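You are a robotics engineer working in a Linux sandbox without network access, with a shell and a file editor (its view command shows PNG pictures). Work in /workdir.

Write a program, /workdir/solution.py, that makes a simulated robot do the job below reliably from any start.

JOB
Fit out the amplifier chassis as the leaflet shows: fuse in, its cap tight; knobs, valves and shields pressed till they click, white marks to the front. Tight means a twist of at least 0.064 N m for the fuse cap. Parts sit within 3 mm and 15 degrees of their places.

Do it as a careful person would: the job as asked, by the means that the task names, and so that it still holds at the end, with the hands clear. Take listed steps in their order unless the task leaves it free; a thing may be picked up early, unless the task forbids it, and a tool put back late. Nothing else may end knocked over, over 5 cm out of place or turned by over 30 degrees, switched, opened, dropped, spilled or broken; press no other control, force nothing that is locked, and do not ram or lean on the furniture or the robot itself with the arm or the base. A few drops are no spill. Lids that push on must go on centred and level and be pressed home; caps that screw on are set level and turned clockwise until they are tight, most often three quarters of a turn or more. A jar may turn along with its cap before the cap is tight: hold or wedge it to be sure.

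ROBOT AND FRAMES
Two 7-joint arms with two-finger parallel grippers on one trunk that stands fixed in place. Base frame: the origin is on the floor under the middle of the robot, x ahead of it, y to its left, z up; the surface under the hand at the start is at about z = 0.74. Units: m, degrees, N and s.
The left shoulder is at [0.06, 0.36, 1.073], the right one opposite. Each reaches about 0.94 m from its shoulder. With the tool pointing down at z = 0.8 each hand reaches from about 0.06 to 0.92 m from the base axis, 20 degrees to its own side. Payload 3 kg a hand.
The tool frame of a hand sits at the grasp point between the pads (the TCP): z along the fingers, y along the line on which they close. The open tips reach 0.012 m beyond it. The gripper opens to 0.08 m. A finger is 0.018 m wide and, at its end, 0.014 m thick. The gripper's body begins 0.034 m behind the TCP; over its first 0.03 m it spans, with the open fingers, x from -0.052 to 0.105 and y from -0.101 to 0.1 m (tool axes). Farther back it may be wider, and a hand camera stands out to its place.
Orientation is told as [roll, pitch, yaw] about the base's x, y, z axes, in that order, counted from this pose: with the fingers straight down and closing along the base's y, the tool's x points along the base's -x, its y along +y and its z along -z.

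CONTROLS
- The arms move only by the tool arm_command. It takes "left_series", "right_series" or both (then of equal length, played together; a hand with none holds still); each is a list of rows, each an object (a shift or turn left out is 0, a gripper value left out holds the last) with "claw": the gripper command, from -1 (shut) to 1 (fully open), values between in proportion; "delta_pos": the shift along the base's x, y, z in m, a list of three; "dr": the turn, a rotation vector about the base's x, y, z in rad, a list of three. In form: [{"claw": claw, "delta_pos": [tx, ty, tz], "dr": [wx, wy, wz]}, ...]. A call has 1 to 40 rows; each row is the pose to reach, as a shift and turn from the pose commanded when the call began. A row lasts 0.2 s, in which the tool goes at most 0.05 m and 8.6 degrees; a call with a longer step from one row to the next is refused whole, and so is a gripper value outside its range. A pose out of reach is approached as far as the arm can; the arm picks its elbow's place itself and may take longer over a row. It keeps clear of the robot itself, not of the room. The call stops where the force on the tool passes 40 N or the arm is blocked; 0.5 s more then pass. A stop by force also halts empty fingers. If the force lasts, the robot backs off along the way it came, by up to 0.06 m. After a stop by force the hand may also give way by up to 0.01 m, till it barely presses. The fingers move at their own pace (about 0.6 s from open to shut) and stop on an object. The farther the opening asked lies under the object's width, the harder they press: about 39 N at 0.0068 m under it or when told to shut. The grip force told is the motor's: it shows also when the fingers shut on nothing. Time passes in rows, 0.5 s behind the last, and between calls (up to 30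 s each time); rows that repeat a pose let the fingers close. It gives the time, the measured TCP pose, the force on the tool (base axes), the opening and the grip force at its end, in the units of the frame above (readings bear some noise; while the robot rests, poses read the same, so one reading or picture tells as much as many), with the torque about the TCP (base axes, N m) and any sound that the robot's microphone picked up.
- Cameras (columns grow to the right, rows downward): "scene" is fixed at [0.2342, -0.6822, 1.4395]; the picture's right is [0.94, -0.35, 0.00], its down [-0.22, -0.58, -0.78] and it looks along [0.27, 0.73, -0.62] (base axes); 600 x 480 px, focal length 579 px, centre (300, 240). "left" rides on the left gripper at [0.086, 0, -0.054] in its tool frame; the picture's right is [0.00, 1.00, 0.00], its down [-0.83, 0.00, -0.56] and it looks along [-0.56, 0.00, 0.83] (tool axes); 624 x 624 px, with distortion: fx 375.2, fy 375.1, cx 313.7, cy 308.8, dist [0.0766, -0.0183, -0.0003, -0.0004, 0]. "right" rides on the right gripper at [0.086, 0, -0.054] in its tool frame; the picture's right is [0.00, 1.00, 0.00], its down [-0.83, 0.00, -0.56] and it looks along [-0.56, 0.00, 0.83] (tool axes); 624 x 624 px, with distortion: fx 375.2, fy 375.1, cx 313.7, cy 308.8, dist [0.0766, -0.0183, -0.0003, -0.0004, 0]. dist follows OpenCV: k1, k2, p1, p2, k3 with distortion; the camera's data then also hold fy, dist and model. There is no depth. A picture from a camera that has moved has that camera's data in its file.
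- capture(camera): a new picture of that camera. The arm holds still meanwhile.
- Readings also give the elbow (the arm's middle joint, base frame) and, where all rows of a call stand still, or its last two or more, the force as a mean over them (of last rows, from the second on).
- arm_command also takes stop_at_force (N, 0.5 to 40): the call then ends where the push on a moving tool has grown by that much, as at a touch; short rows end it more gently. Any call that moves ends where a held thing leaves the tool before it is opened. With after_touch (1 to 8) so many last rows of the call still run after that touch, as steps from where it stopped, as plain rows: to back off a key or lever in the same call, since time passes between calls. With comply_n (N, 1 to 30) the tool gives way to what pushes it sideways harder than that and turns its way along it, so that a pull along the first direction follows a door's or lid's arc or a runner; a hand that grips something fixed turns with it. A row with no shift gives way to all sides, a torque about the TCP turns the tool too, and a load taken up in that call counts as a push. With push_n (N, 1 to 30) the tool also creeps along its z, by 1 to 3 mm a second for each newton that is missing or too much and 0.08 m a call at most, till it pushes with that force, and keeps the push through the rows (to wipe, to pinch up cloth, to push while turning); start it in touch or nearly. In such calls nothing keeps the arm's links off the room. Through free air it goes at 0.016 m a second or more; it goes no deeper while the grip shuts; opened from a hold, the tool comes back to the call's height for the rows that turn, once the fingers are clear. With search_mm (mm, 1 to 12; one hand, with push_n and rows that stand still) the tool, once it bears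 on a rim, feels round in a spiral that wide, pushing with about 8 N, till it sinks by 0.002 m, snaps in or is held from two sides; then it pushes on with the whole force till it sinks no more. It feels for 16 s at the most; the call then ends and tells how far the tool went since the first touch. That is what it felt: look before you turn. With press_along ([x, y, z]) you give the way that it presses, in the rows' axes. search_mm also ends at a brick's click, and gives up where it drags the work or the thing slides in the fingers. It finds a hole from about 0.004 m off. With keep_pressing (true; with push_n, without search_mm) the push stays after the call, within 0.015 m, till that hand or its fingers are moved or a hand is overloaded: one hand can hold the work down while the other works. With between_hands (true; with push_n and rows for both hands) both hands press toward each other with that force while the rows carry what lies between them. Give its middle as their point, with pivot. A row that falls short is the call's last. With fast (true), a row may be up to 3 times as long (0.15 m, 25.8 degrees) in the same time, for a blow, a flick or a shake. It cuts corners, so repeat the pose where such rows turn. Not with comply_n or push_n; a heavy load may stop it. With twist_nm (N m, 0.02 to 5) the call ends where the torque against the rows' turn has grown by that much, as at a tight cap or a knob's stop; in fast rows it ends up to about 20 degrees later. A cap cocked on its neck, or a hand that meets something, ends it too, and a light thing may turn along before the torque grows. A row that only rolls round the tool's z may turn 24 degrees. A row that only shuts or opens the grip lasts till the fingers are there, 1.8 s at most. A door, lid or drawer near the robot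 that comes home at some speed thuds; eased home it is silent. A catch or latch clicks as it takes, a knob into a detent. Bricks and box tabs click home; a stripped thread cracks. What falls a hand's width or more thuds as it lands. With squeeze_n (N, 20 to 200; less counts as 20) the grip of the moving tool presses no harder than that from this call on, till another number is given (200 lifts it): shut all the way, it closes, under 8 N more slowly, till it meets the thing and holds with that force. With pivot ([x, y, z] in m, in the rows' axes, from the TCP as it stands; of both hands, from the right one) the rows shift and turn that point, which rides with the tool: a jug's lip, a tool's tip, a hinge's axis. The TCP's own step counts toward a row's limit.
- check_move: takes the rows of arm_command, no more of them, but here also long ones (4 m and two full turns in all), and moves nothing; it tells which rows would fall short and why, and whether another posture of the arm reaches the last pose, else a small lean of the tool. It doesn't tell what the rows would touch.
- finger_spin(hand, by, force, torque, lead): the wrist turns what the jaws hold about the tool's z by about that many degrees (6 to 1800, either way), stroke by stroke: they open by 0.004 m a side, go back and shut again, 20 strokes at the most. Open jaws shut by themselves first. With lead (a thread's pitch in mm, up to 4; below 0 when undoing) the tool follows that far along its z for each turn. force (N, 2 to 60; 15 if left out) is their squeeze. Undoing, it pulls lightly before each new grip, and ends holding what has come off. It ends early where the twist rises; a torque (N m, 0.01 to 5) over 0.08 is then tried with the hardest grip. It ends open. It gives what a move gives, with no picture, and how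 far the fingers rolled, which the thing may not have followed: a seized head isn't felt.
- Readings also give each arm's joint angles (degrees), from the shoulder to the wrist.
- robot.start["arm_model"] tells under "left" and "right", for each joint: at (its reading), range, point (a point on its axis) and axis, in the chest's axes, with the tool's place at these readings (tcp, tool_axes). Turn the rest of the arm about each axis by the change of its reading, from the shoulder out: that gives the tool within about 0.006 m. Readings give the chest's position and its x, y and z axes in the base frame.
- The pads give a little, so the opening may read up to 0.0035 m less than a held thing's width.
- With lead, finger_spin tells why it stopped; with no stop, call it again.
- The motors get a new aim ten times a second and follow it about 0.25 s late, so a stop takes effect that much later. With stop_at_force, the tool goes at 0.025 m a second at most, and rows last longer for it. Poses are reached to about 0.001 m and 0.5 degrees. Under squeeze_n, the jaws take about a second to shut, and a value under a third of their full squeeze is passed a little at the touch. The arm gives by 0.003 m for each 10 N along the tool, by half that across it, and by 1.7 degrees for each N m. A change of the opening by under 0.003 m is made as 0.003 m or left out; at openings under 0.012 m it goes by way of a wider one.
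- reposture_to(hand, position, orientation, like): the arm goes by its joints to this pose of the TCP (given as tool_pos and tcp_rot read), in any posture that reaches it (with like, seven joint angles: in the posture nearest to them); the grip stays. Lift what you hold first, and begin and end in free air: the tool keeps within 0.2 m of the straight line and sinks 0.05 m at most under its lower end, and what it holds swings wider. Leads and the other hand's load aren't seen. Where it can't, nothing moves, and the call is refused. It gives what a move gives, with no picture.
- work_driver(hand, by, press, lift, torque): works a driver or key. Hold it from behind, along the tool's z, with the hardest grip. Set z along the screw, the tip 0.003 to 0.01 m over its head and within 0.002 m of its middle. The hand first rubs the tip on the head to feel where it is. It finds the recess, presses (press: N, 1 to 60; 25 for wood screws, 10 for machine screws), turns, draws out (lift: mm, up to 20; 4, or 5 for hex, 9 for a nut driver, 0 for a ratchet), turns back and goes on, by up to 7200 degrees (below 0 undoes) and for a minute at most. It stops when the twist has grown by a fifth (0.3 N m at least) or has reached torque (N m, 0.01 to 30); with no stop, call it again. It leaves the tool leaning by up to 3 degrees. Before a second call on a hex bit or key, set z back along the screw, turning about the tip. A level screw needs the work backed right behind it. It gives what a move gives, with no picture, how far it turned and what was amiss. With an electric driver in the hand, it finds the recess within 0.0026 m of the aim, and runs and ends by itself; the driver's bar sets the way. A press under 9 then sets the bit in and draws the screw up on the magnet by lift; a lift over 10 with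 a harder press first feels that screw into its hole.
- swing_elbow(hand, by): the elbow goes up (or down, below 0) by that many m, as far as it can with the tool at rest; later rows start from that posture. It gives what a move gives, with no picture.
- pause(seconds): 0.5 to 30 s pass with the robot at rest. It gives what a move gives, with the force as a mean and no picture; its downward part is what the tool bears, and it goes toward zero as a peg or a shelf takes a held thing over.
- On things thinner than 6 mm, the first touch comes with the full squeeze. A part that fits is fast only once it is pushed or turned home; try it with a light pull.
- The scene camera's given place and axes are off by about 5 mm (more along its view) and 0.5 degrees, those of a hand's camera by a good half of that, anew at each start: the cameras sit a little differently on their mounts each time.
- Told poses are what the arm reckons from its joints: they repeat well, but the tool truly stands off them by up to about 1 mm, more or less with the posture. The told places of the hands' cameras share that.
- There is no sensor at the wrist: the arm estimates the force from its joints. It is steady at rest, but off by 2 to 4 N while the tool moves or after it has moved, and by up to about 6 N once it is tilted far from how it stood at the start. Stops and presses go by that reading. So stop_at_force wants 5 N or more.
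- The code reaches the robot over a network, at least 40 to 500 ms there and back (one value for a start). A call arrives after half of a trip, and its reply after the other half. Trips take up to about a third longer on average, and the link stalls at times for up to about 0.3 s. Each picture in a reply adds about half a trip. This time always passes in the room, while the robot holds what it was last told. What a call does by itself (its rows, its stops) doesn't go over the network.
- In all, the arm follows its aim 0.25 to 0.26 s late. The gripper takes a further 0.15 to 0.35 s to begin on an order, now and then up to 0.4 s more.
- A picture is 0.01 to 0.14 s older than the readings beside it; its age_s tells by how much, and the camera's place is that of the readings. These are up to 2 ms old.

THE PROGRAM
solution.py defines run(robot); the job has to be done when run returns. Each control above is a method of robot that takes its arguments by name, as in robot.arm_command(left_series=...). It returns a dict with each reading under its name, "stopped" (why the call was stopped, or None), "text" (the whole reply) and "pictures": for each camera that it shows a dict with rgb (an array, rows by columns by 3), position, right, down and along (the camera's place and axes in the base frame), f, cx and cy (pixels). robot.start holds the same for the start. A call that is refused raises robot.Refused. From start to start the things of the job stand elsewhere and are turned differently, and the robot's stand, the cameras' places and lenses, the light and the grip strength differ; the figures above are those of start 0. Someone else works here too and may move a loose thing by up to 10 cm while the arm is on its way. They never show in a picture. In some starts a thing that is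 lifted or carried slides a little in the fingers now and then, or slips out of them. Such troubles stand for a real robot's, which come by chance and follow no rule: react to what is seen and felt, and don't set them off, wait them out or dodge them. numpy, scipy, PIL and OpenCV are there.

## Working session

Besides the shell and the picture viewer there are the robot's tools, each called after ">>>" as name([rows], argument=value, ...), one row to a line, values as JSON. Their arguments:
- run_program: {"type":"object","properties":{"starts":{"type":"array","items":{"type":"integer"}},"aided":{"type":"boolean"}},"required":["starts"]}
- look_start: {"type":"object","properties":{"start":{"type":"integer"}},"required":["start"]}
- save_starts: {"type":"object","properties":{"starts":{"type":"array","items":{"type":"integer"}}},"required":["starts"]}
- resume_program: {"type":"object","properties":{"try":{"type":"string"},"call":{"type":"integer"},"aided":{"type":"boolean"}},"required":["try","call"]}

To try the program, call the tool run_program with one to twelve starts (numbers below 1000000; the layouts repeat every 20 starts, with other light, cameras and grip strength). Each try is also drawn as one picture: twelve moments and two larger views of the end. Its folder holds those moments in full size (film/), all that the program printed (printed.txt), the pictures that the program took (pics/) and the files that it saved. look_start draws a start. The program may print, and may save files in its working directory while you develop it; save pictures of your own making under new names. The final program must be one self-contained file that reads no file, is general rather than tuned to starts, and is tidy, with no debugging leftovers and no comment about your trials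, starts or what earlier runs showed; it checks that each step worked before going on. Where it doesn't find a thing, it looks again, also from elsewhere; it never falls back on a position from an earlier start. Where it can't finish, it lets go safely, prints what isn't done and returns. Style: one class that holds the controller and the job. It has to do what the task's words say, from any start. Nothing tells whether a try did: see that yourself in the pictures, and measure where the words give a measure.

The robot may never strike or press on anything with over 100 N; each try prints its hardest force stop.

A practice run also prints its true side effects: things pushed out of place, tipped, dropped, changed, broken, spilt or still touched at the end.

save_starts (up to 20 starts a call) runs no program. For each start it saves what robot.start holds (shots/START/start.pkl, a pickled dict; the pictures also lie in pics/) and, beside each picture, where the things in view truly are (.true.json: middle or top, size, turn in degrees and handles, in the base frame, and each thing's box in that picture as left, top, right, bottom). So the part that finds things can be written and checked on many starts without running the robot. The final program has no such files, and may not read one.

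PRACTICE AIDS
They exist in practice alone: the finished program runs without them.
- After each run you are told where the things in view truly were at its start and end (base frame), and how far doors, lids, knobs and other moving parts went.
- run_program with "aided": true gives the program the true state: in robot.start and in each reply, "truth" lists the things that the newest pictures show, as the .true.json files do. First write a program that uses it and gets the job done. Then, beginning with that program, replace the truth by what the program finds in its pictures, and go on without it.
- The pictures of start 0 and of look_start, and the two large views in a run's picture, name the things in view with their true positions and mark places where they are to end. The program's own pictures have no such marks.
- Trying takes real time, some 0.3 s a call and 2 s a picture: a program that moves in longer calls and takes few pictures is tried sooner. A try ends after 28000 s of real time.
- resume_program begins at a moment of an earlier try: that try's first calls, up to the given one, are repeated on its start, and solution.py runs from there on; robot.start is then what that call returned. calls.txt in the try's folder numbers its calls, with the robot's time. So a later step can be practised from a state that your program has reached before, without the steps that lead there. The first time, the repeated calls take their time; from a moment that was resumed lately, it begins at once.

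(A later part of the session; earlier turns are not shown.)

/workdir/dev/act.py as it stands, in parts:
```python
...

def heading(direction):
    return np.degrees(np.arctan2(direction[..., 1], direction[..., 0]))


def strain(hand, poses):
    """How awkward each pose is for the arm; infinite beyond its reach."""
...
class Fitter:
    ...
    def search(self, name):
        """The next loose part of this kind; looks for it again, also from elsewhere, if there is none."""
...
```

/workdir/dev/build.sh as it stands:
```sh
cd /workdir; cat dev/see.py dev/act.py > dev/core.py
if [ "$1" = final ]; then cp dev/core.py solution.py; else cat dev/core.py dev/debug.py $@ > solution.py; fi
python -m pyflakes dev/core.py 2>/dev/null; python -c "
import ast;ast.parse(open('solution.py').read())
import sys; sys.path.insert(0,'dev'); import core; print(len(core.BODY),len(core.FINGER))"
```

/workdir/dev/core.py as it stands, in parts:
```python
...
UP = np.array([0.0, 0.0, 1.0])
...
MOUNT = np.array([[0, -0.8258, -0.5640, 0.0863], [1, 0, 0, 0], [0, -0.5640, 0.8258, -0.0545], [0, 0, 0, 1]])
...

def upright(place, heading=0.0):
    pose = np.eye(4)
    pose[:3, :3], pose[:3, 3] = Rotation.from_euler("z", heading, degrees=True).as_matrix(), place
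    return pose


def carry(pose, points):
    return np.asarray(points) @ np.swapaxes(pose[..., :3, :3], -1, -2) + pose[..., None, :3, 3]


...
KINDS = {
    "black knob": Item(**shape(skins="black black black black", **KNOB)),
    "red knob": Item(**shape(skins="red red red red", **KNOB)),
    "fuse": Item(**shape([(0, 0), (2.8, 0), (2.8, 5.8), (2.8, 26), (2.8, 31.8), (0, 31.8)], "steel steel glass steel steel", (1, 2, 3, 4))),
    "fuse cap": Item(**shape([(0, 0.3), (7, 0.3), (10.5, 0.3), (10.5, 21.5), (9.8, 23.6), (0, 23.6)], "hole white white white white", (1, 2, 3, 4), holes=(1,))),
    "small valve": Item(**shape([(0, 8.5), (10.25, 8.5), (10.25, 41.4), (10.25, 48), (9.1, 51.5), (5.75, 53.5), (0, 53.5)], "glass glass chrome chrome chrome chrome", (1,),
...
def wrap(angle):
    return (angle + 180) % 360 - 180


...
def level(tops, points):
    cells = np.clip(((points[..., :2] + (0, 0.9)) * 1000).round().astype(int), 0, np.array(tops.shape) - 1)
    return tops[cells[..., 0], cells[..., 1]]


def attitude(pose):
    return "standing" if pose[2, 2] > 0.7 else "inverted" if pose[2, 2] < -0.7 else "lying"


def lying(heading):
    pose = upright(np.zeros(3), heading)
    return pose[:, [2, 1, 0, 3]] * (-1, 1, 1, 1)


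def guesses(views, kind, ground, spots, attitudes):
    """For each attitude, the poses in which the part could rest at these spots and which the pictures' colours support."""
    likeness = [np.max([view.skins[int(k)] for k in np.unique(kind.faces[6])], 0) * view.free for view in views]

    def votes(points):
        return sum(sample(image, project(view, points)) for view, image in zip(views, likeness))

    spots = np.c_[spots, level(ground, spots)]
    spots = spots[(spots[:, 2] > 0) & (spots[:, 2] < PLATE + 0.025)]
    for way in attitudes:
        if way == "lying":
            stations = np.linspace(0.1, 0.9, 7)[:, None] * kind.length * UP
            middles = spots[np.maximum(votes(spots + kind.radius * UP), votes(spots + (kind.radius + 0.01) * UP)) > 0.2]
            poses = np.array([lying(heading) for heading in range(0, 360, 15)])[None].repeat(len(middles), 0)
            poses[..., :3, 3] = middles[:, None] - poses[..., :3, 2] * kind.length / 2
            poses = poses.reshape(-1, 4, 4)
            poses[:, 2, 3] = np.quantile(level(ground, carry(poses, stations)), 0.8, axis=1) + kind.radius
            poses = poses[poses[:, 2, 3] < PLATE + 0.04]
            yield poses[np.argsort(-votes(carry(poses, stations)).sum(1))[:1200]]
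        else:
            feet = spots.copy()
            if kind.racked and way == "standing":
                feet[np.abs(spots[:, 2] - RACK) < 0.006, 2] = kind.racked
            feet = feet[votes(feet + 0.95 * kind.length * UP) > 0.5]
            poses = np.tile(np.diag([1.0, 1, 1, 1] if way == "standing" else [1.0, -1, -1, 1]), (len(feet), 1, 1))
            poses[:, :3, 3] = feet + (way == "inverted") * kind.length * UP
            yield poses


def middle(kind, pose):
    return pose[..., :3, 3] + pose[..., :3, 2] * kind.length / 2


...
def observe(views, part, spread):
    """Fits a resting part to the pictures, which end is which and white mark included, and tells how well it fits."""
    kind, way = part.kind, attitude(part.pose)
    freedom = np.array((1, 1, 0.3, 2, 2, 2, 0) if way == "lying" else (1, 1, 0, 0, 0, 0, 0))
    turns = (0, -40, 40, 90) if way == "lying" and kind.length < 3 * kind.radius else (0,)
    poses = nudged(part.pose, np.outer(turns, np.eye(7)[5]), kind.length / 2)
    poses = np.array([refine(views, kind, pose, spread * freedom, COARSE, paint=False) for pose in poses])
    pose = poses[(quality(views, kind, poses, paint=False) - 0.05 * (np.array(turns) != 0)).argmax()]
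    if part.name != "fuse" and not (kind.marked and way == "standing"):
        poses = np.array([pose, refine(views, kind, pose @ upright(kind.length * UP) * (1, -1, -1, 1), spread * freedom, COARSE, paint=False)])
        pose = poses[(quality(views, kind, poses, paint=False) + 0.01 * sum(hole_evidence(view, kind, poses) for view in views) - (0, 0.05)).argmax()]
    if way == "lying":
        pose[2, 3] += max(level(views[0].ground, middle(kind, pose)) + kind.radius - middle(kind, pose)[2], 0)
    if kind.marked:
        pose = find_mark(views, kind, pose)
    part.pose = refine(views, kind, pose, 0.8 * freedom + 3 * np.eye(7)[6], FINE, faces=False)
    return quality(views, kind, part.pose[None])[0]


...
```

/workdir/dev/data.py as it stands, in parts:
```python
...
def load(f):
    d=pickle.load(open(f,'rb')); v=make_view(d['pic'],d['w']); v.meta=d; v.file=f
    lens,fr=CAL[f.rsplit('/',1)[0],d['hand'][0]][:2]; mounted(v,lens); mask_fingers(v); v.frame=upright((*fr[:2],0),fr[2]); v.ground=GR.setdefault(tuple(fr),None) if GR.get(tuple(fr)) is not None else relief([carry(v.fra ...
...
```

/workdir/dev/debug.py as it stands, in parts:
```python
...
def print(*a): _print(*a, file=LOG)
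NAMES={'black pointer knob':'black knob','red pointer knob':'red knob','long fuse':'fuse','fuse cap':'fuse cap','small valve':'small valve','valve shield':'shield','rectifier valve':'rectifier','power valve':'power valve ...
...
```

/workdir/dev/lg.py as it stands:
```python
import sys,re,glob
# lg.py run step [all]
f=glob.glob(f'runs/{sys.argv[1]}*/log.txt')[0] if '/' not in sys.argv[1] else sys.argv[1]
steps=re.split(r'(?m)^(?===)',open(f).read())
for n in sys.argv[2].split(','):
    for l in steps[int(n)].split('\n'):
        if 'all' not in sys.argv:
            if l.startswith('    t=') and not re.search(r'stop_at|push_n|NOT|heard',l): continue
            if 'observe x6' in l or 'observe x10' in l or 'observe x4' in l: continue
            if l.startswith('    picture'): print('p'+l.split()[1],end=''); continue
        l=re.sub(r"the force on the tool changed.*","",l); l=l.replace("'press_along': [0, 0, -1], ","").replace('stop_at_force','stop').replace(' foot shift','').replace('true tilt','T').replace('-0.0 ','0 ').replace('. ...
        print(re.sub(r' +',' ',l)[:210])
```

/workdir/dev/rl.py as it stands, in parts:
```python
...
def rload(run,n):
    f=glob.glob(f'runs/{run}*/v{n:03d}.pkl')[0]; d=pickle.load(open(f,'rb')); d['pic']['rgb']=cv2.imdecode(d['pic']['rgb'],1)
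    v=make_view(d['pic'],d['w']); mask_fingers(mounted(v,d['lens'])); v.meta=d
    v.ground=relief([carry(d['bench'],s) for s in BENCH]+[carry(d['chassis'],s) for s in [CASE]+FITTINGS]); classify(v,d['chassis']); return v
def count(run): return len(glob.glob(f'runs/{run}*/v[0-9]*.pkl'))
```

```bash
cd /workdir && python dev/lg.py 031_start227 13 | head -40; echo; python dev/lg.py 031_start222 3 | head -40;  python dev/lg.py 031_start222 8 | head -40
```

```text
== rectifier (0.048, -0.052)
 plan 2.8s rectifier rel [-124.9 -228.8 792. ] tilt 0 mark 151 | err [ 0.3 -0.9 -0. ] T 0 mark 145 right cost 2.3 standing final True [515.3 -258.9 821.5 | 0 0 30.0] -> [688.3 -82.2 875 | 0 0 59.4]
p74 observe x1 q 0.79 rectifier rel [-125. -229.8 792. ] tilt 0 mark 138 | err [ 0.3 -1.8 -0. ] T 0 mark 145
p75 observe x1 q 0.64 rectifier rel [-125.2 -229.4 792. ] tilt 0 mark 144 | err [-0. -1.4 -0. ] T 0 mark 145
 observe x2 q 0.72 rectifier rel [-125.1 -229.5 792. ] tilt 0 mark 141 | err [ 0.1 -1.6 0. ] T 0 mark 145
 plan 1.5s rectifier rel [-125.1 -229.5 792. ] tilt 0 mark 141 | err [ 0.1 -1.6 0. ] T 0 mark 145 right cost 2.2 standing final True [515.1 -259.6 821.5 | 0 0 20.0] -> [688.3 -82.2 875 | 0 0 58.7]
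p76 observe x1 q 0.78 rectifier rel [-126.4 -229. 792. ] tilt 0 mark 142 | err [-1.1 -1.1 -0. ] T 0 mark 145
p77 observe x1 q 0.66 rectifier rel [-125.6 -229.3 792. ] tilt 0 mark 143 | err [-0.4 -1.4 -0. ] T 0 mark 145
 observe x2 q 0.72 rectifier rel [-125.8 -229.2 792. ] tilt 0 mark 144 | err [-0.6 -1.3 -0. ] T 0 mark 145
 t=535.7 r n5 [514.1 -258.5 821.6 | 0 0 20.0] err [-0.1 -0.3 0.2 | 0 -0.3 0.2] F [-0.1, 0.8, 2.6] Tz -0.07 w 0.0398 {'stop': 10} 
p78 took lens 0.03 lean -0.3 rectifier rel [-125.5 -229.3 792.4] tilt 0.4 mark 145 | err [-0.3 -1.4 -0.6] T 0 mark 145
p79 track q 0.90 [-0.27 0. 0. ] lean -0.3->-0.3 spin 2.2 rectifier rel [ 48.4 -51.3 870.4] tilt 0.4 mark 178 | err [-0.4 -1.5 -0.6] T 0 mark -179
 ticks 4 shift [-0.57 -1.69] yaw -0.11 
p80 track q 0.79 [-0.01 -0. -0. ] lean -0.3->-0.3 spin -0.2 rectifier rel [ 48. -51.8 870. ] tilt 0.4 mark -180 | err [-0.4 -0.7 -0. ] T 0 mark -177
 ticks 5 shift [0.16 0.29] yaw -0.17 
 t=544.6 r n13 [686.8 -84.1 875.2 | 0 -0.3 57.3] err [0.1 0.1 0.2 | 0 -0.3 0.5] F [-0.5, 0.5, 1.7] Tz -0.06 w 0.0257 {'stop': 6} 
 entered True foot 804.2
p81 ticks 6 shift [-0.02 -0.03] yaw -0.09 
 seated True q 0.88 dz 0.4 rectifier rel [ 48. -52. 845.9] tilt 0 mark -179 | err [-0.2 -0.7 -0.1] T 0 mark -177
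 t=556.7 r n22 [687.5 -83.4 877.9 | 0 0 0.0] err [1.3 0.4 20.3 | 0 -0.7 0.3] F [0.7, -0.1, 2.1] Tz -0.13 w 0 {'stop': 28} ['heard: snap', "stopped in row 20 (right hand): 


== black knob (-0.055, 0.0)
 plan 0.9s black knob rel [-138.5 33.4 757.5] tilt 0 mark 153 | err [ 1. -0.6 0.5] T 0 mark 150 right cost 2.2 standing final True [551 -47.6 766 | 0 0 0.0] -> [634.5 -81 822 | 0 0 27.1]
p22 observe x1 q 0.94 black knob rel [-140.1 33.2 757.5] tilt 0 mark 149 | err [-0.5 -0.8 0.5] T 0 mark 150
p23 observe x1 q -0.77 black knob rel [-139. 33.3 757.5] tilt 0 mark -4 | err [-27.5 43.3 0.5] T 0 mark 144
p24p25p26p27p28p29 stock 4s: 13 loose
 plan 2.3s black knob rel [-110.5 -10.4 757.5] tilt 0 mark 143 | err [ 1.1 -0.4 0.5] T 0 mark 144 right cost 3.3 standing final True [579.1 -91.4 766 | 0 -10 0.0] -> [634.5 -81 822 | 0 -10 37.0]
p30 observe x1 q 0.84 black knob rel [-111.6 -10.2 757.5] tilt 0 mark 144 | err [-0.1 -0.2 0.5] T 0 mark 144
p31 observe x1 q 0.68 black knob rel [-111.9 -10.4 757.5] tilt 0 mark 142 | err [-0.4 -0.4 0.5] T 0 mark 144
 observe x2 q 0.77 black knob rel [-111.8 -10.3 757.5] tilt 0 mark 143 | err [-0.2 -0.3 0.5] T 0 mark 144
 t=188.3 r n5 [577.9 -90.7 766.5 | 0 -10 0.0] err [-0.2 -0.1 -0.3 | -0.1 0 0.4] F [-0.9, -0.7, 0.0] Tz -0.06 w 0.0348 {'stop': 10} 
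p32 took lens 0.10 lean -10 black knob rel [-114.4 -10.7 758.6] tilt 0.4 mark 142 | err [-2.8 -0.7 0.6] T 0 mark 144
p33 track q 0.91 [-0.14 0. 0.02] lean -10.0->-10 spin -0.9 black knob rel [-55.2 -0.1 838.6] tilt 0.4 mark -179 | err [-2.7 -2.1 0.6] T 0 mark -178
 ticks 6 shift [-0.1 0.07] yaw 0.01 
 t=197.1 r n14 [636.5 -79.2 820.2 | 0 -10 37.0] err [-0.3 0.1 12.2 | -0.1 0 0.1] F [-0.9, 0.9, 0.1] Tz -0.02 w 0.021 {'stop': 6} ["stopped in row 10 (right hand): 
 t=199 r n5 [636.2 -79.1 832.4 | -0.1 -10 37.1] err [0.1 0 0 | 0 -0.1 0.0] F [-3.4, -0.3, 8.1] Tz -0.01 w 0.021 {'push_n': 8} 
 t=204.7 r n3 [636.3 -79.1 832.4 | -0.1 -10.1 37.1] err [-1.7 -1.7 -10.8 | -0.2 -0.7 0.0] F [-0.8, 0.0, -0.2] Tz -0.03 w 0.021 {'push_n': 10, 'search_mm': 5} ['the right tool went since the first touch: [-0.001
 entered True foot 806.4
p34 ticks 9 shift [-0.14 -0.02] yaw 0.01 
 seated True q 0.99 dz 0.5 black knob rel [-55. -0. 814.] tilt 0 mark -180 | err [-0.7 -1. -0. ] T 0 mark -179
 t=216.1 r n22 [634.5 -80.4 812.6 | 0 0 0.0] err [0.5 0.8 20.6 | 0.1 0.2 0.0] F [0.0, -0.4, 2.4] Tz -0.03 w 0 {'stop': 28} ['heard: snap', "stopped in row 16 (right hand): 

== small valve (-0.006, 0.055)
 plan 4.7s small valve rel [-68.6 226. 778.8] tilt 0 mark 148 | err [ 1.1 -0.1 -0.2] T 0 mark 150 left cost 0.8 standing final True [621.1 144.9 797 | 0 0 0.0] -> [683.6 -26.1 849 | 0 0 31.5]
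p56 observe x1 q 0.93 small valve rel [-70.7 226.7 778.8] tilt 0 mark 151 | err [-0.9 0.6 -0.2] T 0 mark 150
p57 observe x1 q 0.85 small valve rel [-71.6 226.5 778.7] tilt 0 mark 151 | err [-1.9 0.5 -0.3] T 0 mark 150
 observe x2 q 0.91 small valve rel [-71.4 226.6 778.7] tilt 0 mark 152 | err [-1.7 0.5 -0.3] T 0 mark 150
 t=489.1 l n5 [617.1 146 797.9 | 0 0 0.0] err [-0.7 -0.2 0.2 | 0.3 0 -0.2] F [-2.3, -1.8, 1.4] Tz -0.03 w 0.0336 {'stop': 10} 
p58 took lens -0.10 lean 0 small valve rel [-72.4 226.4 779.1] tilt 0.5 mark 152 | err [-2.7 0.3 0.1] T 0 mark 150
 t=494.1 l n8 [682.5 -25.6 869.7 | 0 0 27.3] err [-6.5 14.5 14.3 | 0.2 -0.1 -2.6] F [-1.2, -1.7, 0.4] Tz -0.03 w 0.0198 ['left hand out of reach, approached as far as the arm can: row 7 (row 7: joint 1 at its e
 unwound True left [163.8, -84.1, -93.9, 79.1, -83.5, 87.5, 87.2] [-22.8, -33.5, 0.3, 146.5, 0.1, 67.0, -22.4] [400.2 500.3 1100.4 | 0.1 0.1 0.1]
p59 track q 0.63 [-0.07 0. -0. ] lean 0.0->0 spin 0.6 small valve rel [ -6.4 55.3 851. ] tilt 0.4 mark 179 | err [-0.8 -0.8 2. ] T 0 mark 177
 ticks 7 shift [1.53 1.05] yaw 0.08 
p60 track q 0.69 [ 0.11 -0. 0. ] lean 0.0->0 spin 0.3 small valve rel [ -6. 55.3 851. ] tilt 0.4 mark 180 | err [-1.1 -0.8 2. ] T 0 mark 178
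 ticks 7 shift [0.08 0.22] yaw 0.10 
 t=512.5 l n11 [683.7 -24.4 849.4 | 0 0 28.3] err [0.3 -0.1 8.4 | 0.1 0 -0.0] F [-2.3, 0.2, 1.8] Tz -0.07 w 0.0198 {'stop': 6} ["stopped in row 10 (left hand): 
 t=514.4 l n5 [684 -24.5 857.8 | 0.1 0 28.3] err [-0.7 -0.3 -1.2 | 0 0.1 0.0] F [-6.1, 1.2, 8.4] Tz 0.05 w 0.0198 {'push_n': 8} 
 t=531.5 l n3 [683.3 -24.8 856.6 | 0.1 0.1 28.3] err [-0.7 -0.7 -6.3 | -1.4 -1.1 -3.5] F [1.2, 0.3, 9.1] Tz 0.1 w 0.0201 {'push_n': 10, 'search_mm': 5} ['the left tool went since the first touch: [-0.0008, -0.0
 entered True foot 804.9
 t=535.8 l n3 [682.7 -25 890.3 | -1.2 -1 24.9] err [-2.2 -1.5 -4.3 | 0 0.5 0.0] F [-0.3, -1.9, 0.8] Tz -0.06 w 0.0279 NOT
p61 ticks 9 shift [0.11 0.03] yaw 0.11 
 seated True q 0.99 dz -0.3 small valve rel [ -6. 55. 830.5] tilt 0 mark 175 | err [ 1.1 0.2 -0.5] T 0 mark 174
 t=545.8 l n22 [683 -24 849.2 | 0 -5 0.0] err [0.8 -1.3 20.7 | 0.2 -0.3 0.2] F [-0.3, -0.8, 5.6] Tz 0.15 w 0 {'stop': 28} ['heard: snap', "stopped in row 19 (left hand): 
```

```bash
cd /workdir && cat > dev/en.py <<'E'
import sys,re,glob,numpy as np
rows=[]
for f in sorted(sum([glob.glob(f'runs/{a}*/log.txt') for a in sys.argv[1:]],[])):
    for step in re.split(r'(?m)^(?===)',open(f).read())[1:]:
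        name=step.split('(')[0][3:].strip(); L=step.split('\n')
        for i,l in enumerate(L):
            if "'stop_at_force': 6}" in l:
                g=lambda l:(float(re.search(r't=([\d.]+)',l)[1]),l.split()[1],np.array(re.search(r'n\d+ \[(.*?)\]',l)[1].replace('|','').split(),float),np.array(re.search(r'err \[(.*?)\]',l)[1].replace('|','').split(),float),np.array(eval(re.search(r'F (\[.*?\])',l)[1])))
                a=g(l); b=g(L[i+1]) if 'push_n' in L[i+1] else None; c=g(L[i+2]) if b and 'search_mm' in L[i+2] else None
                rows.append((name,f.split('/')[1],a,b,c))
for name in dict.fromkeys(r[0] for r in rows):
    R=[r for r in rows if r[0]==name]
    print('##',name,len(R),'direct',sum(r[3] is None for r in R),'push',sum(r[3] is not None and r[4] is None for r in R),'search',sum(r[4] is not None for r in R))
    for _,run,a,b,c in R:
        if c:
            yaw=np.radians(a[2][5]); Rm=np.array([[np.cos(yaw),np.sin(yaw)],[-np.sin(yaw),np.cos(yaw)]])
            d=(c[2]+c[3]-a[2])[:2]
            print(f"  {run[:3]}/{run[-3:]} {a[1]} p{a[2][4]:.0f} y{a[2][5]:.0f} dz {a[3][2]:.1f} F {np.round(Rm@b[4][:2],0)} went {np.round(Rm@d,1)} {c[3][2]:.1f} Fend {np.round(Rm@c[4][:2],0)} {c[0]-b[0]:.0f}s")
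E
python dev/en.py 028 029 030 031 | cut -c1-130
```

```text
## black knob 68 direct 30 push 22 search 16
  028/183 l p0 y-36 dz 11.1 F [-2. -1.] went [-0.8 -0.4] -9.8 Fend [ 1. -1.] 4s
  028/183 r p-20 y71 dz 11.5 F [-4.  1.] went [-1.7 -0.3] -10.3 Fend [-1. -1.] 4s
  028/187 l p-0 y-16 dz 10.5 F [-3.  1.] went [-0.6  0.2] -9.6 Fend [-1. -0.] 2s
  028/189 l p-5 y-101 dz 9.7 F [-0. -4.] went [ 0.6 -0.4] -9.7 Fend [ 0. -2.] 4s
  028/191 l p-5 y-56 dz 10.3 F [ 0. -3.] went [-0.1 -0. ] -9.9 Fend [2. 0.] 2s
  028/195 r p-0 y127 dz 10.0 F [0. 2.] went [ 0.5 -0.3] -9.7 Fend [1. 0.] 3s
  029/205 l p0 y1 dz 9.3 F [-2.  1.] went [-0.8 -0.3] -9.1 Fend [-1.  0.] 5s
  029/206 l p0 y19 dz 10.5 F [-2.  4.] went [0.  0.1] -9.9 Fend [-2.  1.] 4s
  029/210 l p0 y-0 dz 11.4 F [-3.  1.] went [-1.7  0.6] -10.2 Fend [-1. -1.] 4s
  030/206 l p0 y0 dz 11.1 F [-4.  0.] went [-0.2 -0.3] -6.5 Fend [-0.  1.] 3s
  031/219 l p0 y0 dz 11.7 F [-1. -1.] went [-1.6 -0.5] -6.7 Fend [ 1. -0.] 8s
  031/219 l p-0 y-6 dz 9.6 F [-3.  1.] went [-0.8 -0.4] -9.3 Fend [ 0. -1.] 4s
  031/222 r p-10 y37 dz 12.2 F [-3.  2.] went [-2.5 -0.1] -10.8 Fend [-1.  0.] 6s
  031/224 l p-0 y-0 dz 10.0 F [-2.  1.] went [-0.6 -0.1] -9.3 Fend [2. 1.] 3s
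  031/224 l p0 y0 dz 10.2 F [-2.  4.] went [-0.5 -0.1] -9.5 Fend [1. 1.] 2s
  031/227 l p-0 y-6 dz 9.8 F [-3.  1.] went [0.1 0.3] -9.3 Fend [1. 0.] 2s
## red knob 23 direct 10 push 4 search 9
  028/182 r p-0 y-0 dz 9.1 F [-1. -3.] went [0.8 0.2] -9.2 Fend [ 2. -1.] 3s
  028/195 r p15 y-16 dz 11.7 F [-3. -1.] went [-0.9 -0.2] -10.4 Fend [-1.  1.] 4s
  029/208 l p-0 y-0 dz 11.9 F [-3.  1.] went [-0.9 -0.1] -10.3 Fend [-0. -0.] 4s
  029/210 l p-31 y-52 dz 10.0 F [-0.  2.] went [1.2 0.4] -11.0 Fend [ 3. -0.] 4s
  030/210 l p-0 y20 dz 10.0 F [-2.  5.] went [-0.2 -0.2] -9.7 Fend [-2.  1.] 4s
  030/213 l p-0 y21 dz 9.7 F [0. 2.] went [0.8 0. ] -9.3 Fend [-0.  2.] 3s
  030/214 r p-0 y117 dz 10.1 F [-1.  3.] went [-0.2  0.5] -9.5 Fend [0. 0.] 3s
  031/223 l p0 y20 dz 9.7 F [-3.  2.] went [ 0.3 -0. ] -9.2 Fend [-0.  0.] 3s
  031/224 r p0 y0 dz 9.5 F [-3. -1.] went [-0.3  0.1] -9.2 Fend [ 0. -1.] 3s
## fuse 23 direct 16 push 5 search 2
  028/189 r p-0 y0 dz 16.0 F [ 0. -1.] went [-2.2 -0.5] -17.9 Fend [ 0. -2.] 6s
  029/201 r p0 y0 dz 16.1 F [3. 1.] went [ 0.2 -0.3] -15.7 Fend [ 0. -0.] 11s
## fuse cap 23 direct 14 push 4 search 5
  028/189 r p-0 y0 dz 6.0 F [-1. -1.] went [-1.6 -0.2] -4.7 Fend [ 0. -2.] 7s
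  028/191 r p-0 y0 dz 5.5 F [-2.  0.] went [-0.5 -0.5] -5.0 Fend [-0.  2.] 8s
  028/195 r p0 y0 dz 5.1 F [-2. -1.] went [-1.6 -0.1] -4.4 Fend [-0. -1.] 8s
  030/206 l p-0 y0 dz 5.7 F [-2.  2.] went [5.  1.7] -1.1 Fend [-6.  4.] 17s
  031/222 r p-20 y0 dz 5.4 F [-1. -1.] went [-1.9 -0.2] -4.6 Fend [1. 2.] 9s
## small valve 70 direct 51 push 14 search 5
  028/182 r p0 y-0 dz 5.3 F [0. 1.] went [-0.2 -1. ] -5.3 Fend [-1. -1.] 17s
  028/187 l p-0 y-0 dz 4.8 F [-3.  2.] went [-1.4 -0.7] -4.5 Fend [ 2. -2.] 17s
  029/201 l p-0 y-15 dz 5.7 F [-2.  1.] went [ 0.9 -1.5] -4.8 Fend [-2.  3.] 9s
  031/222 l p0 y28 dz 8.4 F [-5.  4.] went [-1.5 -0.4] -6.3 Fend [ 1. -0.] 17s
  031/223 l p0 y-0 dz 5.2 F [-5.  2.] went [-4.4 -1.1] -5.9 Fend [8. 6.] 17s
## shield 68 direct 27 push 6 search 35
  028/182 l p0 y0 dz 7.9 F [-3. -2.] went [-0.2  0.8] -8.0 Fend [ 0. -1.] 4s
  028/182 l p0 y-30 dz 7.8 F [-2. -0.] went [0.5 0.4] -7.7 Fend [0. 0.] 2s
  028/187 l p0 y0 dz 7.7 F [-3.  1.] went [0.3 0. ] -7.7 Fend [-0.  0.] 3s
  028/187 l p-0 y-30 dz 8.1 F [-0. -1.] went [0.8 0.1] -7.9 Fend [-1. -1.] 3s
  028/187 l p-0 y-30 dz 7.5 F [-1.  1.] went [0.2 0.1] -7.8 Fend [0. 1.] 3s
  028/189 l p0 y0 dz 7.2 F [-2.  0.] went [0.9 0. ] -7.7 Fend [-1. -0.] 3s
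  028/191 l p0 y0 dz 8.0 F [-0. -1.] went [0.9 0.6] -8.0 Fend [ 1. -2.] 3s
  028/191 l p0 y-30 dz 8.4 F [-2. -1.] went [-0.2  1.2] -8.4 Fend [-0. -4.] 5s
  028/195 l p0 y0 dz 8.6 F [-1.  1.] went [1.8 0.7] -7.4 Fend [ 0. -1.] 4s
  028/195 l p0 y-30 dz 7.6 F [ 1. -1.] went [1.1 1.3] -8.0 Fend [ 1. -1.] 6s
  028/195 l p0 y30 dz 8.1 F [-0.  3.] went [ 0.2 -0. ] -7.8 Fend [-0.  1.] 3s
  029/205 l p0 y0 dz 7.9 F [-1.  0.] went [ 1.  -0.7] -8.1 Fend [-0. -2.] 3s
  029/205 l p0 y-30 dz 8.6 F [-4. -0.] went [-0.3  0.7] -8.6 Fend [-0. -1.] 5s
  029/205 l p-0 y-30 dz 8.2 F [-2. -0.] went [0.4 0. ] -8.0 Fend [-0. -1.] 3s
  029/206 l p-0 y0 dz 7.6 F [-4.  2.] went [0.8 0.3] -7.7 Fend [-1. -0.] 3s
  029/208 l p0 y-30 dz 8.0 F [-2. -0.] went [ 1.  -0.5] -7.8 Fend [ 2. -1.] 3s
  029/210 l p-0 y0 dz 7.0 F [-1.  2.] went [1.7 0.3] -8.3 Fend [-1.  1.] 4s
  029/210 l p0 y-30 dz 8.1 F [-1.  1.] went [-0.5  1.6] -8.1 Fend [-0. -2.] 6s
  029/210 l p0 y-30 dz 8.1 F [-2. -3.] went [1.2 0.2] -8.7 Fend [-1.  0.] 5s
  030/206 l p0 y0 dz 8.4 F [-4.  3.] went [1.1 0.4] -8.1 Fend [-2.  1.] 3s
  030/206 l p-0 y-30 dz 8.6 F [-2.  2.] went [-0.6 -0.7] -8.3 Fend [-0.  1.] 3s
  030/208 l p0 y0 dz 7.3 F [-1.  0.] went [1.9 0.5] -8.0 Fend [ 1. -2.] 5s
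  030/210 l p-0 y0 dz 7.7 F [-4. -1.] went [0.6 1. ] -8.0 Fend [-2. -2.] 4s
  030/210 l p0 y30 dz 8.9 F [0. 1.] went [-0.3  0.1] -7.6 Fend [-2. -1.] 3s
  030/213 l p-0 y-30 dz 8.0 F [-1.  0.] went [0.4 1.6] -8.3 Fend [-0. -2.] 5s
  030/214 l p0 y30 dz 7.7 F [-1.  2.] went [ 1.4 -1. ] -8.3 Fend [ 1. -0.] 5s
  030/217 l p0 y-30 dz 8.0 F [-0.  2.] went [1.3 1.3] -8.5 Fend [-0. -1.] 4s
  031/218 l p0 y-30 dz 7.9 F [-1.  0.] went [0.4 0.8] -8.1 Fend [ 4. -1.] 4s
  031/219 l p0 y30 dz 7.9 F [-3.  1.] went [0.9 1.8] -8.1 Fend [-2.  0.] 4s
  031/222 l p-0 y30 dz 8.8 F [-1. -2.] went [ 0.4 -0.7] -7.2 Fend [-3.  1.] 5s
  031/223 l p0 y30 dz 7.7 F [-1.  3.] went [ 1.4 -0.1] -7.8 Fend [-1.  0.] 3s
  031/224 l p0 y-30 dz 8.5 F [-2.  2.] went [1.3 0.6] -8.0 Fend [0. 2.] 3s
  031/227 l p0 y0 dz 8.6 F [-1.  3.] went [0.2 0.9] -7.9 Fend [-1.  1.] 3s
  031/227 l p-0 y-30 dz 8.1 F [-3.  1.] went [-0.6 -1. ] -7.8 Fend [-2.  2.] 3s
  031/227 l p0 y30 dz 8.4 F [1. 3.] went [0.2 0.2] -7.5 Fend [ 0. -0.] 3s
## rectifier 23 direct 21 push 2 search 0
## power valve 46 direct 41 push 3 search 2
  031/222 r p0 y-0 dz 8.3 F [ 0. -0.] went [ 0.9 -1. ] -9.4 Fend [-2. -0.] 4s
  031/227 r p0 y-1 dz 9.4 F [-2. -0.] went [ 1.1 -0.1] -9.6 Fend [-3. -2.] 2s
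```

```bash
cd /workdir && cat dev/rl.py | head -30; ls dev; python - <<'E'
p='dev/see.py'; s=open(p).read()
def rep(a,b,n=1):
    global s
    assert s.count(a)==n,(a,s.count(a)); s=s.replace(a,b)
rep('''    freedom = np.array((1, 1, 0.3, 2, 2, 2, 0) if way == "lying" else (1, 1, 0, 0, 0, 0, 0))
    turns =''','''    freedom = np.array((1, 1, 0.3, 2, 2, 2, 0) if way == "lying" else (1, 1, 0, 0, 0, 0, 0))
    under = level(views[0].ground, spine(kind, part.pose))
    if way == "lying" and np.ptp(under) < 0.001:
        part.pose = lying(kind, np.r_[middle(kind, part.pose)[:2], under[0] + kind.radius], heading(part.pose[:3, 2]))
        freedom[3:5] = 0.4
    turns =''')
rep('''def lying(heading):
    pose = upright(np.zeros(3), heading)
    return pose[:, [2, 1, 0, 3]] * (-1, 1, 1, 1)
''','''def lying(kind, place, yaw):
    """The pose of a part that lies level, with its middle at this place."""
    return upright(place, yaw)[:, [2, 1, 0, 3]] * (-1, 1, 1, 1) @ upright(-kind.length / 2 * UP)


def spine(kind, pose):
    return carry(pose, np.linspace(0.1, 0.9, 7)[:, None] * kind.length * UP)
''')
rep('''            stations = np.linspace(0.1, 0.9, 7)[:, None] * kind.length * UP
''','')
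rep('''            poses = np.array([lying(heading) for heading in range(0, 360, 15)])[None].repeat(len(middles), 0)
            poses[..., :3, 3] = middles[:, None] - poses[..., :3, 2] * kind.length / 2
''','''            poses = np.array([lying(kind, np.zeros(3), yaw) for yaw in range(0, 360, 15)])[None].repeat(len(middles), 0)
            poses[..., :3, 3] += middles[:, None]
''')
rep("level(ground, carry(poses, stations))","level(ground, spine(kind, poses))")
rep("votes(carry(poses, stations))","votes(spine(kind, poses))")
rep('''def upright(place, heading=0.0):
    pose = np.eye(4)
    pose[:3, :3], pose[:3, 3] = Rotation.from_euler("z", heading, degrees=True).as_matrix(), place
    return pose
''','''def upright(place, yaw=0.0):
    pose = np.eye(4)
    pose[:3, :3], pose[:3, 3] = Rotation.from_euler("z", yaw, degrees=True).as_matrix(), place
    return pose


def heading(direction):
    return np.degrees(np.arctan2(direction[..., 1], direction[..., 0]))
''')
open(p,'w').write(s)
p='dev/act.py'; s=open(p).read()
rep('''def heading(direction):
    return np.degrees(np.arctan2(direction[..., 1], direction[..., 0]))


''','')
open(p,'w').write(s)
E
cp dev/core.py /tmp/core_old.py; sh dev/build.sh; grep -n "lying(" dev/*.py | grep -v "_0[23]" | cut -c1-150
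```

```text
import sys,glob,pickle; sys.path.insert(0,'dev')
from core import *
from data import draw, sheet, NAMES
def rload(run,n):
    f=glob.glob(f'runs/{run}*/v{n:03d}.pkl')[0]; d=pickle.load(open(f,'rb')); d['pic']['rgb']=cv2.imdecode(d['pic']['rgb'],1)
    v=make_view(d['pic'],d['w']); mask_fingers(mounted(v,d['lens'])); v.meta=d
    v.ground=relief([carry(d['bench'],s) for s in BENCH]+[carry(d['chassis'],s) for s in [CASE]+FITTINGS]); classify(v,d['chassis']); return v
def count(run): return len(glob.glob(f'runs/{run}*/v[0-9]*.pkl'))
act.py
act_014.py
act_024.py
act_028.py
act_030.py
aided1.py
ba0.pkl
ba1.pkl
ba2.pkl
base.py
build.sh
c1.py
c2.py
c3.py
c4.py
cal.pkl
cal13.pkl
cam.py
core.py
cr.py
crop.py
d1.py
d2.py
data.py
debug.py
dim_cap.pkl
dim_fuse.pkl
dim_knob.pkl
dim_power.pkl
dim_rect.pkl
dim_shield.pkl
dim_small.pkl
dims.py
en.py
fit.py
h1.py
h2.py
held.pkl
k1.py
lg.py
m1.py
mc.py
mkheld.py
model.py
mont.py
p1.py
p2.py
p3.py
rl.py
s1.py
s2.py
see.py
see_014.py
see_024.py
see_028.py
see_030.py
slides.py
sm.py
sol_014.py
t1.py
t2.py
t3.py
t4.py
t5.py
t6.py
t7.py
t8.py
v.py
v1.py
v2.py
v3.py
v4.py
v5.py
v6.py
vis.py
x1.py
x2.py
y1.py
1125 168
dev/core.py:338:def lying(kind, place, yaw):
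dev/core.py:359:            poses = np.array([lying(kind, np.zeros(3), yaw) for yaw in range(0, 360, 15)])[None].repeat(len(middles), 0)
dev/core.py:432:        part.pose = lying(kind, np.r_[middle(kind, part.pose)[:2], under[0] + kind.radius], heading(part.pose[:3, 2]))
dev/mc.py:22:        if lie: p=lying(rng.uniform(0,360)); p[:3,3]=q+part.kind.radius*UP-p[:3,2]*part.kind.length/2
dev/mc.py:51:        part.pose=lying(hd); part.pose[:3,3]=me.seat((rng.uniform(-.185,.08),-.35-d) if side else (-.185-d,rng.uniform(-.35,0)),TABLE+.01
dev/p1.py:18:            if t['tilt']>45: p=lying(head); p[:3,3]=np.array(t['centre'])-p[:3,2]*k.length/2
dev/s2.py:7:        p=lying(t['yaw']-90+dh); p[:3,3]=np.array(t['centre'])-p[:3,2]*k.length/2
dev/see.py:338:def lying(kind, place, yaw):
dev/see.py:359:            poses = np.array([lying(kind, np.zeros(3), yaw) for yaw in range(0, 360, 15)])[None].repeat(len(middles), 0)
dev/see.py:432:        part.pose = lying(kind, np.r_[middle(kind, part.pose)[:2], under[0] + kind.radius], heading(part.pose[:3, 2]))
dev/see_014.py:329:def lying(heading):
dev/see_014.py:347:            poses = np.array([lying(heading) for heading in range(0, 360, 15)])[None].repeat(len(middles), 0)
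dev/sol_014.py:329:def lying(heading):
dev/sol_014.py:347:            poses = np.array([lying(heading) for heading in range(0, 360, 15)])[None].repeat(len(middles), 0)
```

```bash
cd /workdir && sed -i 's/if lie: p=lying(rng.uniform(0,360)); p\[:3,3\]=q+part.kind.radius\*UP-p\[:3,2\]\*part.kind.length\/2/if lie: p=lying(part.kind,q+part.kind.radius*UP,rng.uniform(0,360))/; s/part.pose=lying(hd);/part.pose=lying(part.kind,UP,hd);/' dev/mc.py
cat > dev/ly.py <<'E'
from rl import *
import importlib.util
sp=importlib.util.spec_from_file_location('old','/tmp/core_old.py'); old=importlib.util.module_from_spec(sp); sp.loader.exec_module(old)
np.set_printoptions(precision=1,suppress=True,linewidth=170)
for run in sorted(sum([glob.glob(f'runs/{a}*') for a in sys.argv[1:]],[])):
    run=run.split('/')[1]
    for n in range(count(run)):
        d=pickle.load(open(f'runs/{run}/v{n:03d}.pkl','rb'))
        if d['held'] or d['w']>0.07: continue
        for name,pose in d['loose']:
            k=KINDS[name]
            if attitude(pose)!='lying': continue
            P=np.array(d['pic']['position']); 
            told=np.eye(4); told[:3,:3]=np.array([d['pic'][a] for a in ('right','down','along')]).T; told[:3,3]=P
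            if np.linalg.norm(((told@np.linalg.inv(MOUNT))[:3,3]-middle(k,pose))[:2])>0.04: continue
            T=[t for t in d['truth'] if NAMES.get(t['name'])==name and t['tilt']>45]
            if not T: continue
            t=T[0]; v=rload(run,n); out=[]
            for f in (old.observe,observe):
                p=Item(name=name,kind=k,pose=pose.copy()); q=f([v],p,2)
                out.append(f"q {q:.2f} err {(middle(k,p.pose)-t['centre'])*1000} tilt {np.degrees(np.arccos(p.pose[2,2]))-t['tilt']:.0f} hd {wrap(heading(p.pose[:3,2])-t['yaw']-90):.0f}")
            print(run[:3],run[-3:],n,name[:6],f"T{t['tilt']}",' | '.join(out))
E
python dev/ly.py 030 031 029 | cut -c1-160
```

```text
029 201 75 shield T90 q 0.66 err [ 0.9 -0.  -0.9] tilt -0 hd 0 | q 0.67 err [ 0.9  0.  -1.6] tilt -0 hd 0
029 201 76 shield T90 q 0.65 err [ 1.2 -0.3 -1. ] tilt -1 hd 1 | q 0.65 err [ 1.2 -0.3 -1.2] tilt -0 hd 1
029 206 62 shield T90 q 0.67 err [-0.9  1.1 -0.4] tilt 1 hd -1 | q 0.69 err [-0.7  1.2 -1.6] tilt 0 hd -1
029 206 63 shield T90 q 0.60 err [-0.9  2.1 -1.4] tilt -1 hd -3 | q 0.60 err [-0.9  2.1 -1.4] tilt -0 hd -3
029 206 64 shield T90 q 0.64 err [-0.2  1.9 -1.6] tilt -3 hd -1 | q 0.64 err [-0.3  1.6 -1.5] tilt -0 hd -1
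029 206 65 shield T90 q 0.59 err [ 0.3  1.7 -1.5] tilt -4 hd -0 | q 0.60 err [-0.4  2.  -1.4] tilt -1 hd -2
029 208 65 shield T90 q 0.67 err [ 0.4 -2.4 -1.5] tilt -1 hd 179 | q 0.68 err [ 0.5 -2.5 -1.6] tilt -1 hd 179
029 208 66 shield T90 q 0.62 err [-0.4 -2.3 -0.2] tilt 0 hd 180 | q 0.62 err [-0.1 -2.4 -0.4] tilt 0 hd 180
029 210 39 fuse c T90 q 1.12 err [-0.3 -0.8  0.5] tilt -3 hd 1 | q 1.11 err [-0.3 -1.   0.6] tilt -1 hd 1
029 210 40 fuse c T90 q 1.15 err [-0.3 -0.5  0.5] tilt 6 hd 180 | q 1.08 err [-0.4 -1.5  0.7] tilt 0 hd 180
029 210 41 fuse c T90 q 1.03 err [-0.3 -1.1  0.5] tilt 2 hd -180 | q 1.03 err [-0.3 -1.4  0.6] tilt 0 hd -180
029 210 42 fuse c T90 q 0.97 err [-0.1 -1.4  0.6] tilt 1 hd -180 | q 0.97 err [-0.1 -1.4  0.6] tilt 0 hd -180
029 210 45 fuse c T90 q 1.15 err [-0.6 -0.9  1.1] tilt -4 hd -180 | q 1.15 err [-0.6 -0.9  1.1] tilt -4 hd -180
029 210 46 fuse c T90 q 1.14 err [-3.  -0.9  0.7] tilt -2 hd -180 | q 1.14 err [-3.  -0.9  0.7] tilt -2 hd -180
030 206 39 fuse c T88 q 1.23 err [0.4 0.5 0.5] tilt 0 hd -179 | q 1.22 err [0.4 0.6 0.5] tilt 2 hd -179
030 206 40 fuse c T88 q 1.23 err [ 0.1 -0.3  0.6] tilt -1 hd -179 | q 1.18 err [ 0.1 -0.2  0.4] tilt 1 hd -179
030 206 75 shield T90 q 0.68 err [ 0.9  1.1 -0.4] tilt -1 hd -0 | q 0.69 err [ 0.9  1.  -1.5] tilt -1 hd -0
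030 206 76 shield T90 q 0.60 err [-0.5  1.4 -0.8] tilt -0 hd -3 | q 0.60 err [-0.4  1.4 -1.4] tilt 0 hd -3
030 206 77 shield T90 q 0.70 err [ 0. -0. -1.] tilt -5 hd 180 | q 0.68 err [ 0.5  0.9 -1.5] tilt -0 hd -0
030 206 78 shield T90 q 0.63 err [ 0.6  1.4 -1.6] tilt -4 hd -0 | q 0.63 err [-0.1  1.6 -1.4] tilt -0 hd -3
030 208 66 shield T90 q 0.65 err [ 0.5 -2.1 -1.6] tilt -1 hd 180 | q 0.65 err [ 0.4 -2.  -1.6] tilt -1 hd 180
030 208 67 shield T90 q 0.50 err [-0.2 -1.6 -0.6] tilt 0 hd 180 | q 0.50 err [-0.3 -1.6 -0.4] tilt -0 hd 180
030 208 68 shield T90 q 0.68 err [ 0.6 -1.9 -0.6] tilt -6 hd 179 | q 0.69 err [-0.2 -1.5 -1.5] tilt -0 hd 179
030 208 69 shield T90 q 0.63 err [-0.2 -1.8 -0.9] tilt -0 hd 180 | q 0.63 err [-0.3 -1.8 -1.3] tilt 0 hd 180
030 210 35 fuse c T90 q 1.21 err [ 0.5 -0.7  0.8] tilt 2 hd -180 | q 1.21 err [ 0.6 -0.9  0.6] tilt 1 hd -180
030 210 36 fuse c T90 q 1.18 err [ 0.5 -0.3  0.9] tilt 0 hd -180 | q 1.18 err [ 0.6 -0.3  0.7] tilt 1 hd -180
030 214 67 shield T90 q 0.53 err [ 0.3  1.8 -0.7] tilt 0 hd 180 | q 0.52 err [ 0.8  1.9 -1.1] tilt -0 hd 180
030 214 68 shield T90 q 0.61 err [ 0.9  1.7 -0.4] tilt -2 hd 180 | q 0.59 err [0.5 2.6 0.1] tilt -1 hd -178
030 214 69 shield T90 q 0.57 err [-0.4  0.9  0.1] tilt -0 hd 180 | q 0.55 err [ 0.5  1.3 -0.9] tilt -0 hd -180
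030 214 70 shield T90 q 0.64 err [0.1 1.1 0.3] tilt -1 hd 180 | q 0.64 err [ 0.1  1.3 -0.2] tilt -1 hd -180
030 217 73 shield T90 q 0.54 err [ 2.6 -1.8 -1.6] tilt -4 hd -180 | q 0.56 err [ 1.6 -1.3 -1.5] tilt 1 hd 0
030 217 74 shield T90 q 0.58 err [ 1.8 -1.3 -1.1] tilt 0 hd 0 | q 0.58 err [ 1.6 -1.2 -0.8] tilt 0 hd 0
030 217 77 shield T91 q 0.64 err [-0.3 -0.6  0.7] tilt -0 hd -3 | q 0.63 err [ 0.8 -0.6 -0.3] tilt -0 hd -3
030 217 78 shield T91 q 0.73 err [ 0.2 -0.1  0.3] tilt -1 hd -2 | q 0.71 err [ 0.1 -0.3  0.3] tilt -1 hd -2
031 222 75 shield T90 q 0.59 err [-1.7  0.1 -0.3] tilt 1 hd -1 | q 0.59 err [-1.7  0.3 -1.3] tilt 1 hd -1
031 222 76 shield T90 q 0.62 err [-1.  -1.3  1.7] tilt -15 hd 178 | q 0.57 err [-0.4  0.4 -1.2] tilt -0 hd -0
031 222 77 shield T90 q 0.61 err [-1.7 -1.1  1.9] tilt 10 hd 0 | q 0.58 err [-1.3  0.3 -1.3] tilt -0 hd -1
031 222 78 shield T90 q 0.61 err [-1.4 -4.1  2.1] tilt 25 hd -1 | q 0.55 err [-0.6  0.4 -1.2] tilt 0 hd -1
031 222 79 shield T90 q 0.46 err [ 4.4 -2.9 -0.7] tilt -10 hd -177 | q 0.53 err [ 3.5  0.6 -1.6] tilt -1 hd -178
031 222 80 shield T90 q 0.55 err [ 1.3  0.5 -1.6] tilt 0 hd 0 | q 0.54 err [ 1.3  0.4 -1.6] tilt 1 hd 0
031 222 81 shield T90 q 0.59 err [ 1.1  0.4 -1.7] tilt 0 hd 0 | q 0.59 err [ 1.   0.5 -1.7] tilt 0 hd 0
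031 222 82 shield T90 q 0.56 err [ 0.7  0.5 -1.7] tilt 0 hd 0 | q 0.56 err [ 0.7  0.8 -1.7] tilt 0 hd 0
031 223 35 fuse c T90 q 1.22 err [-0.5  1.   0.5] tilt 1 hd -0 | q 1.22 err [-0.5  1.   0.6] tilt 1 hd -0
031 223 36 fuse c T90 q 1.24 err [-0.5  1.3  1. ] tilt 0 hd -1 | q 1.24 err [-0.5  1.3  0.7] tilt 1 hd -1
031 227 36 fuse c T90 q 1.16 err [ 0.2 -0.2  0.5] tilt 0 hd -180 | q 1.16 err [ 0.1 -0.2  0.6] tilt 0 hd -180
031 227 37 fuse c T90 q 1.18 err [ 0.4 -0.1  0.6] tilt -1 hd -179 | q 1.18 err [ 0.4 -0.1  0.6] tilt -0 hd -179
```

```bash
cd /workdir && for r in runs/*/log.txt; do n=$(grep -c -E "heard: (a )?thud|thud" $r); [ $n -gt 0 ] && echo $r $n; done; grep -h -o "heard: [a-z ,]*" runs/*/log.txt | sort | uniq -c; cat runs/028_start182/printed.txt | cut -c1-600
```

```text
    334 heard: snap
t=40 stock 15+0; t=123 black knob (-0.055, 0.11) ok after 2 plans; t=136 slid black knob [-0.  0.  0.] lean 0 spin -7; twist 0.11; twist 0.22; twist 0.34; twist 0.18; twist 0.25; t=752 shield (-0.006, 0.11) ok after 3 plans; t=770 slid rectifier [ 0.  0. -0.] lean -0 spin 12; t=863 stock 1+14; t=937 slid power valve [ 0.3 -0.   0. ] lean 0 spin 5; t=954 power valve (0.048, 0.003) ok after 4 plans
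bl bl bl res fu fu sms sm sm shs shs sh re po po! U po | fitted 15 sim 957s real 1020s
```

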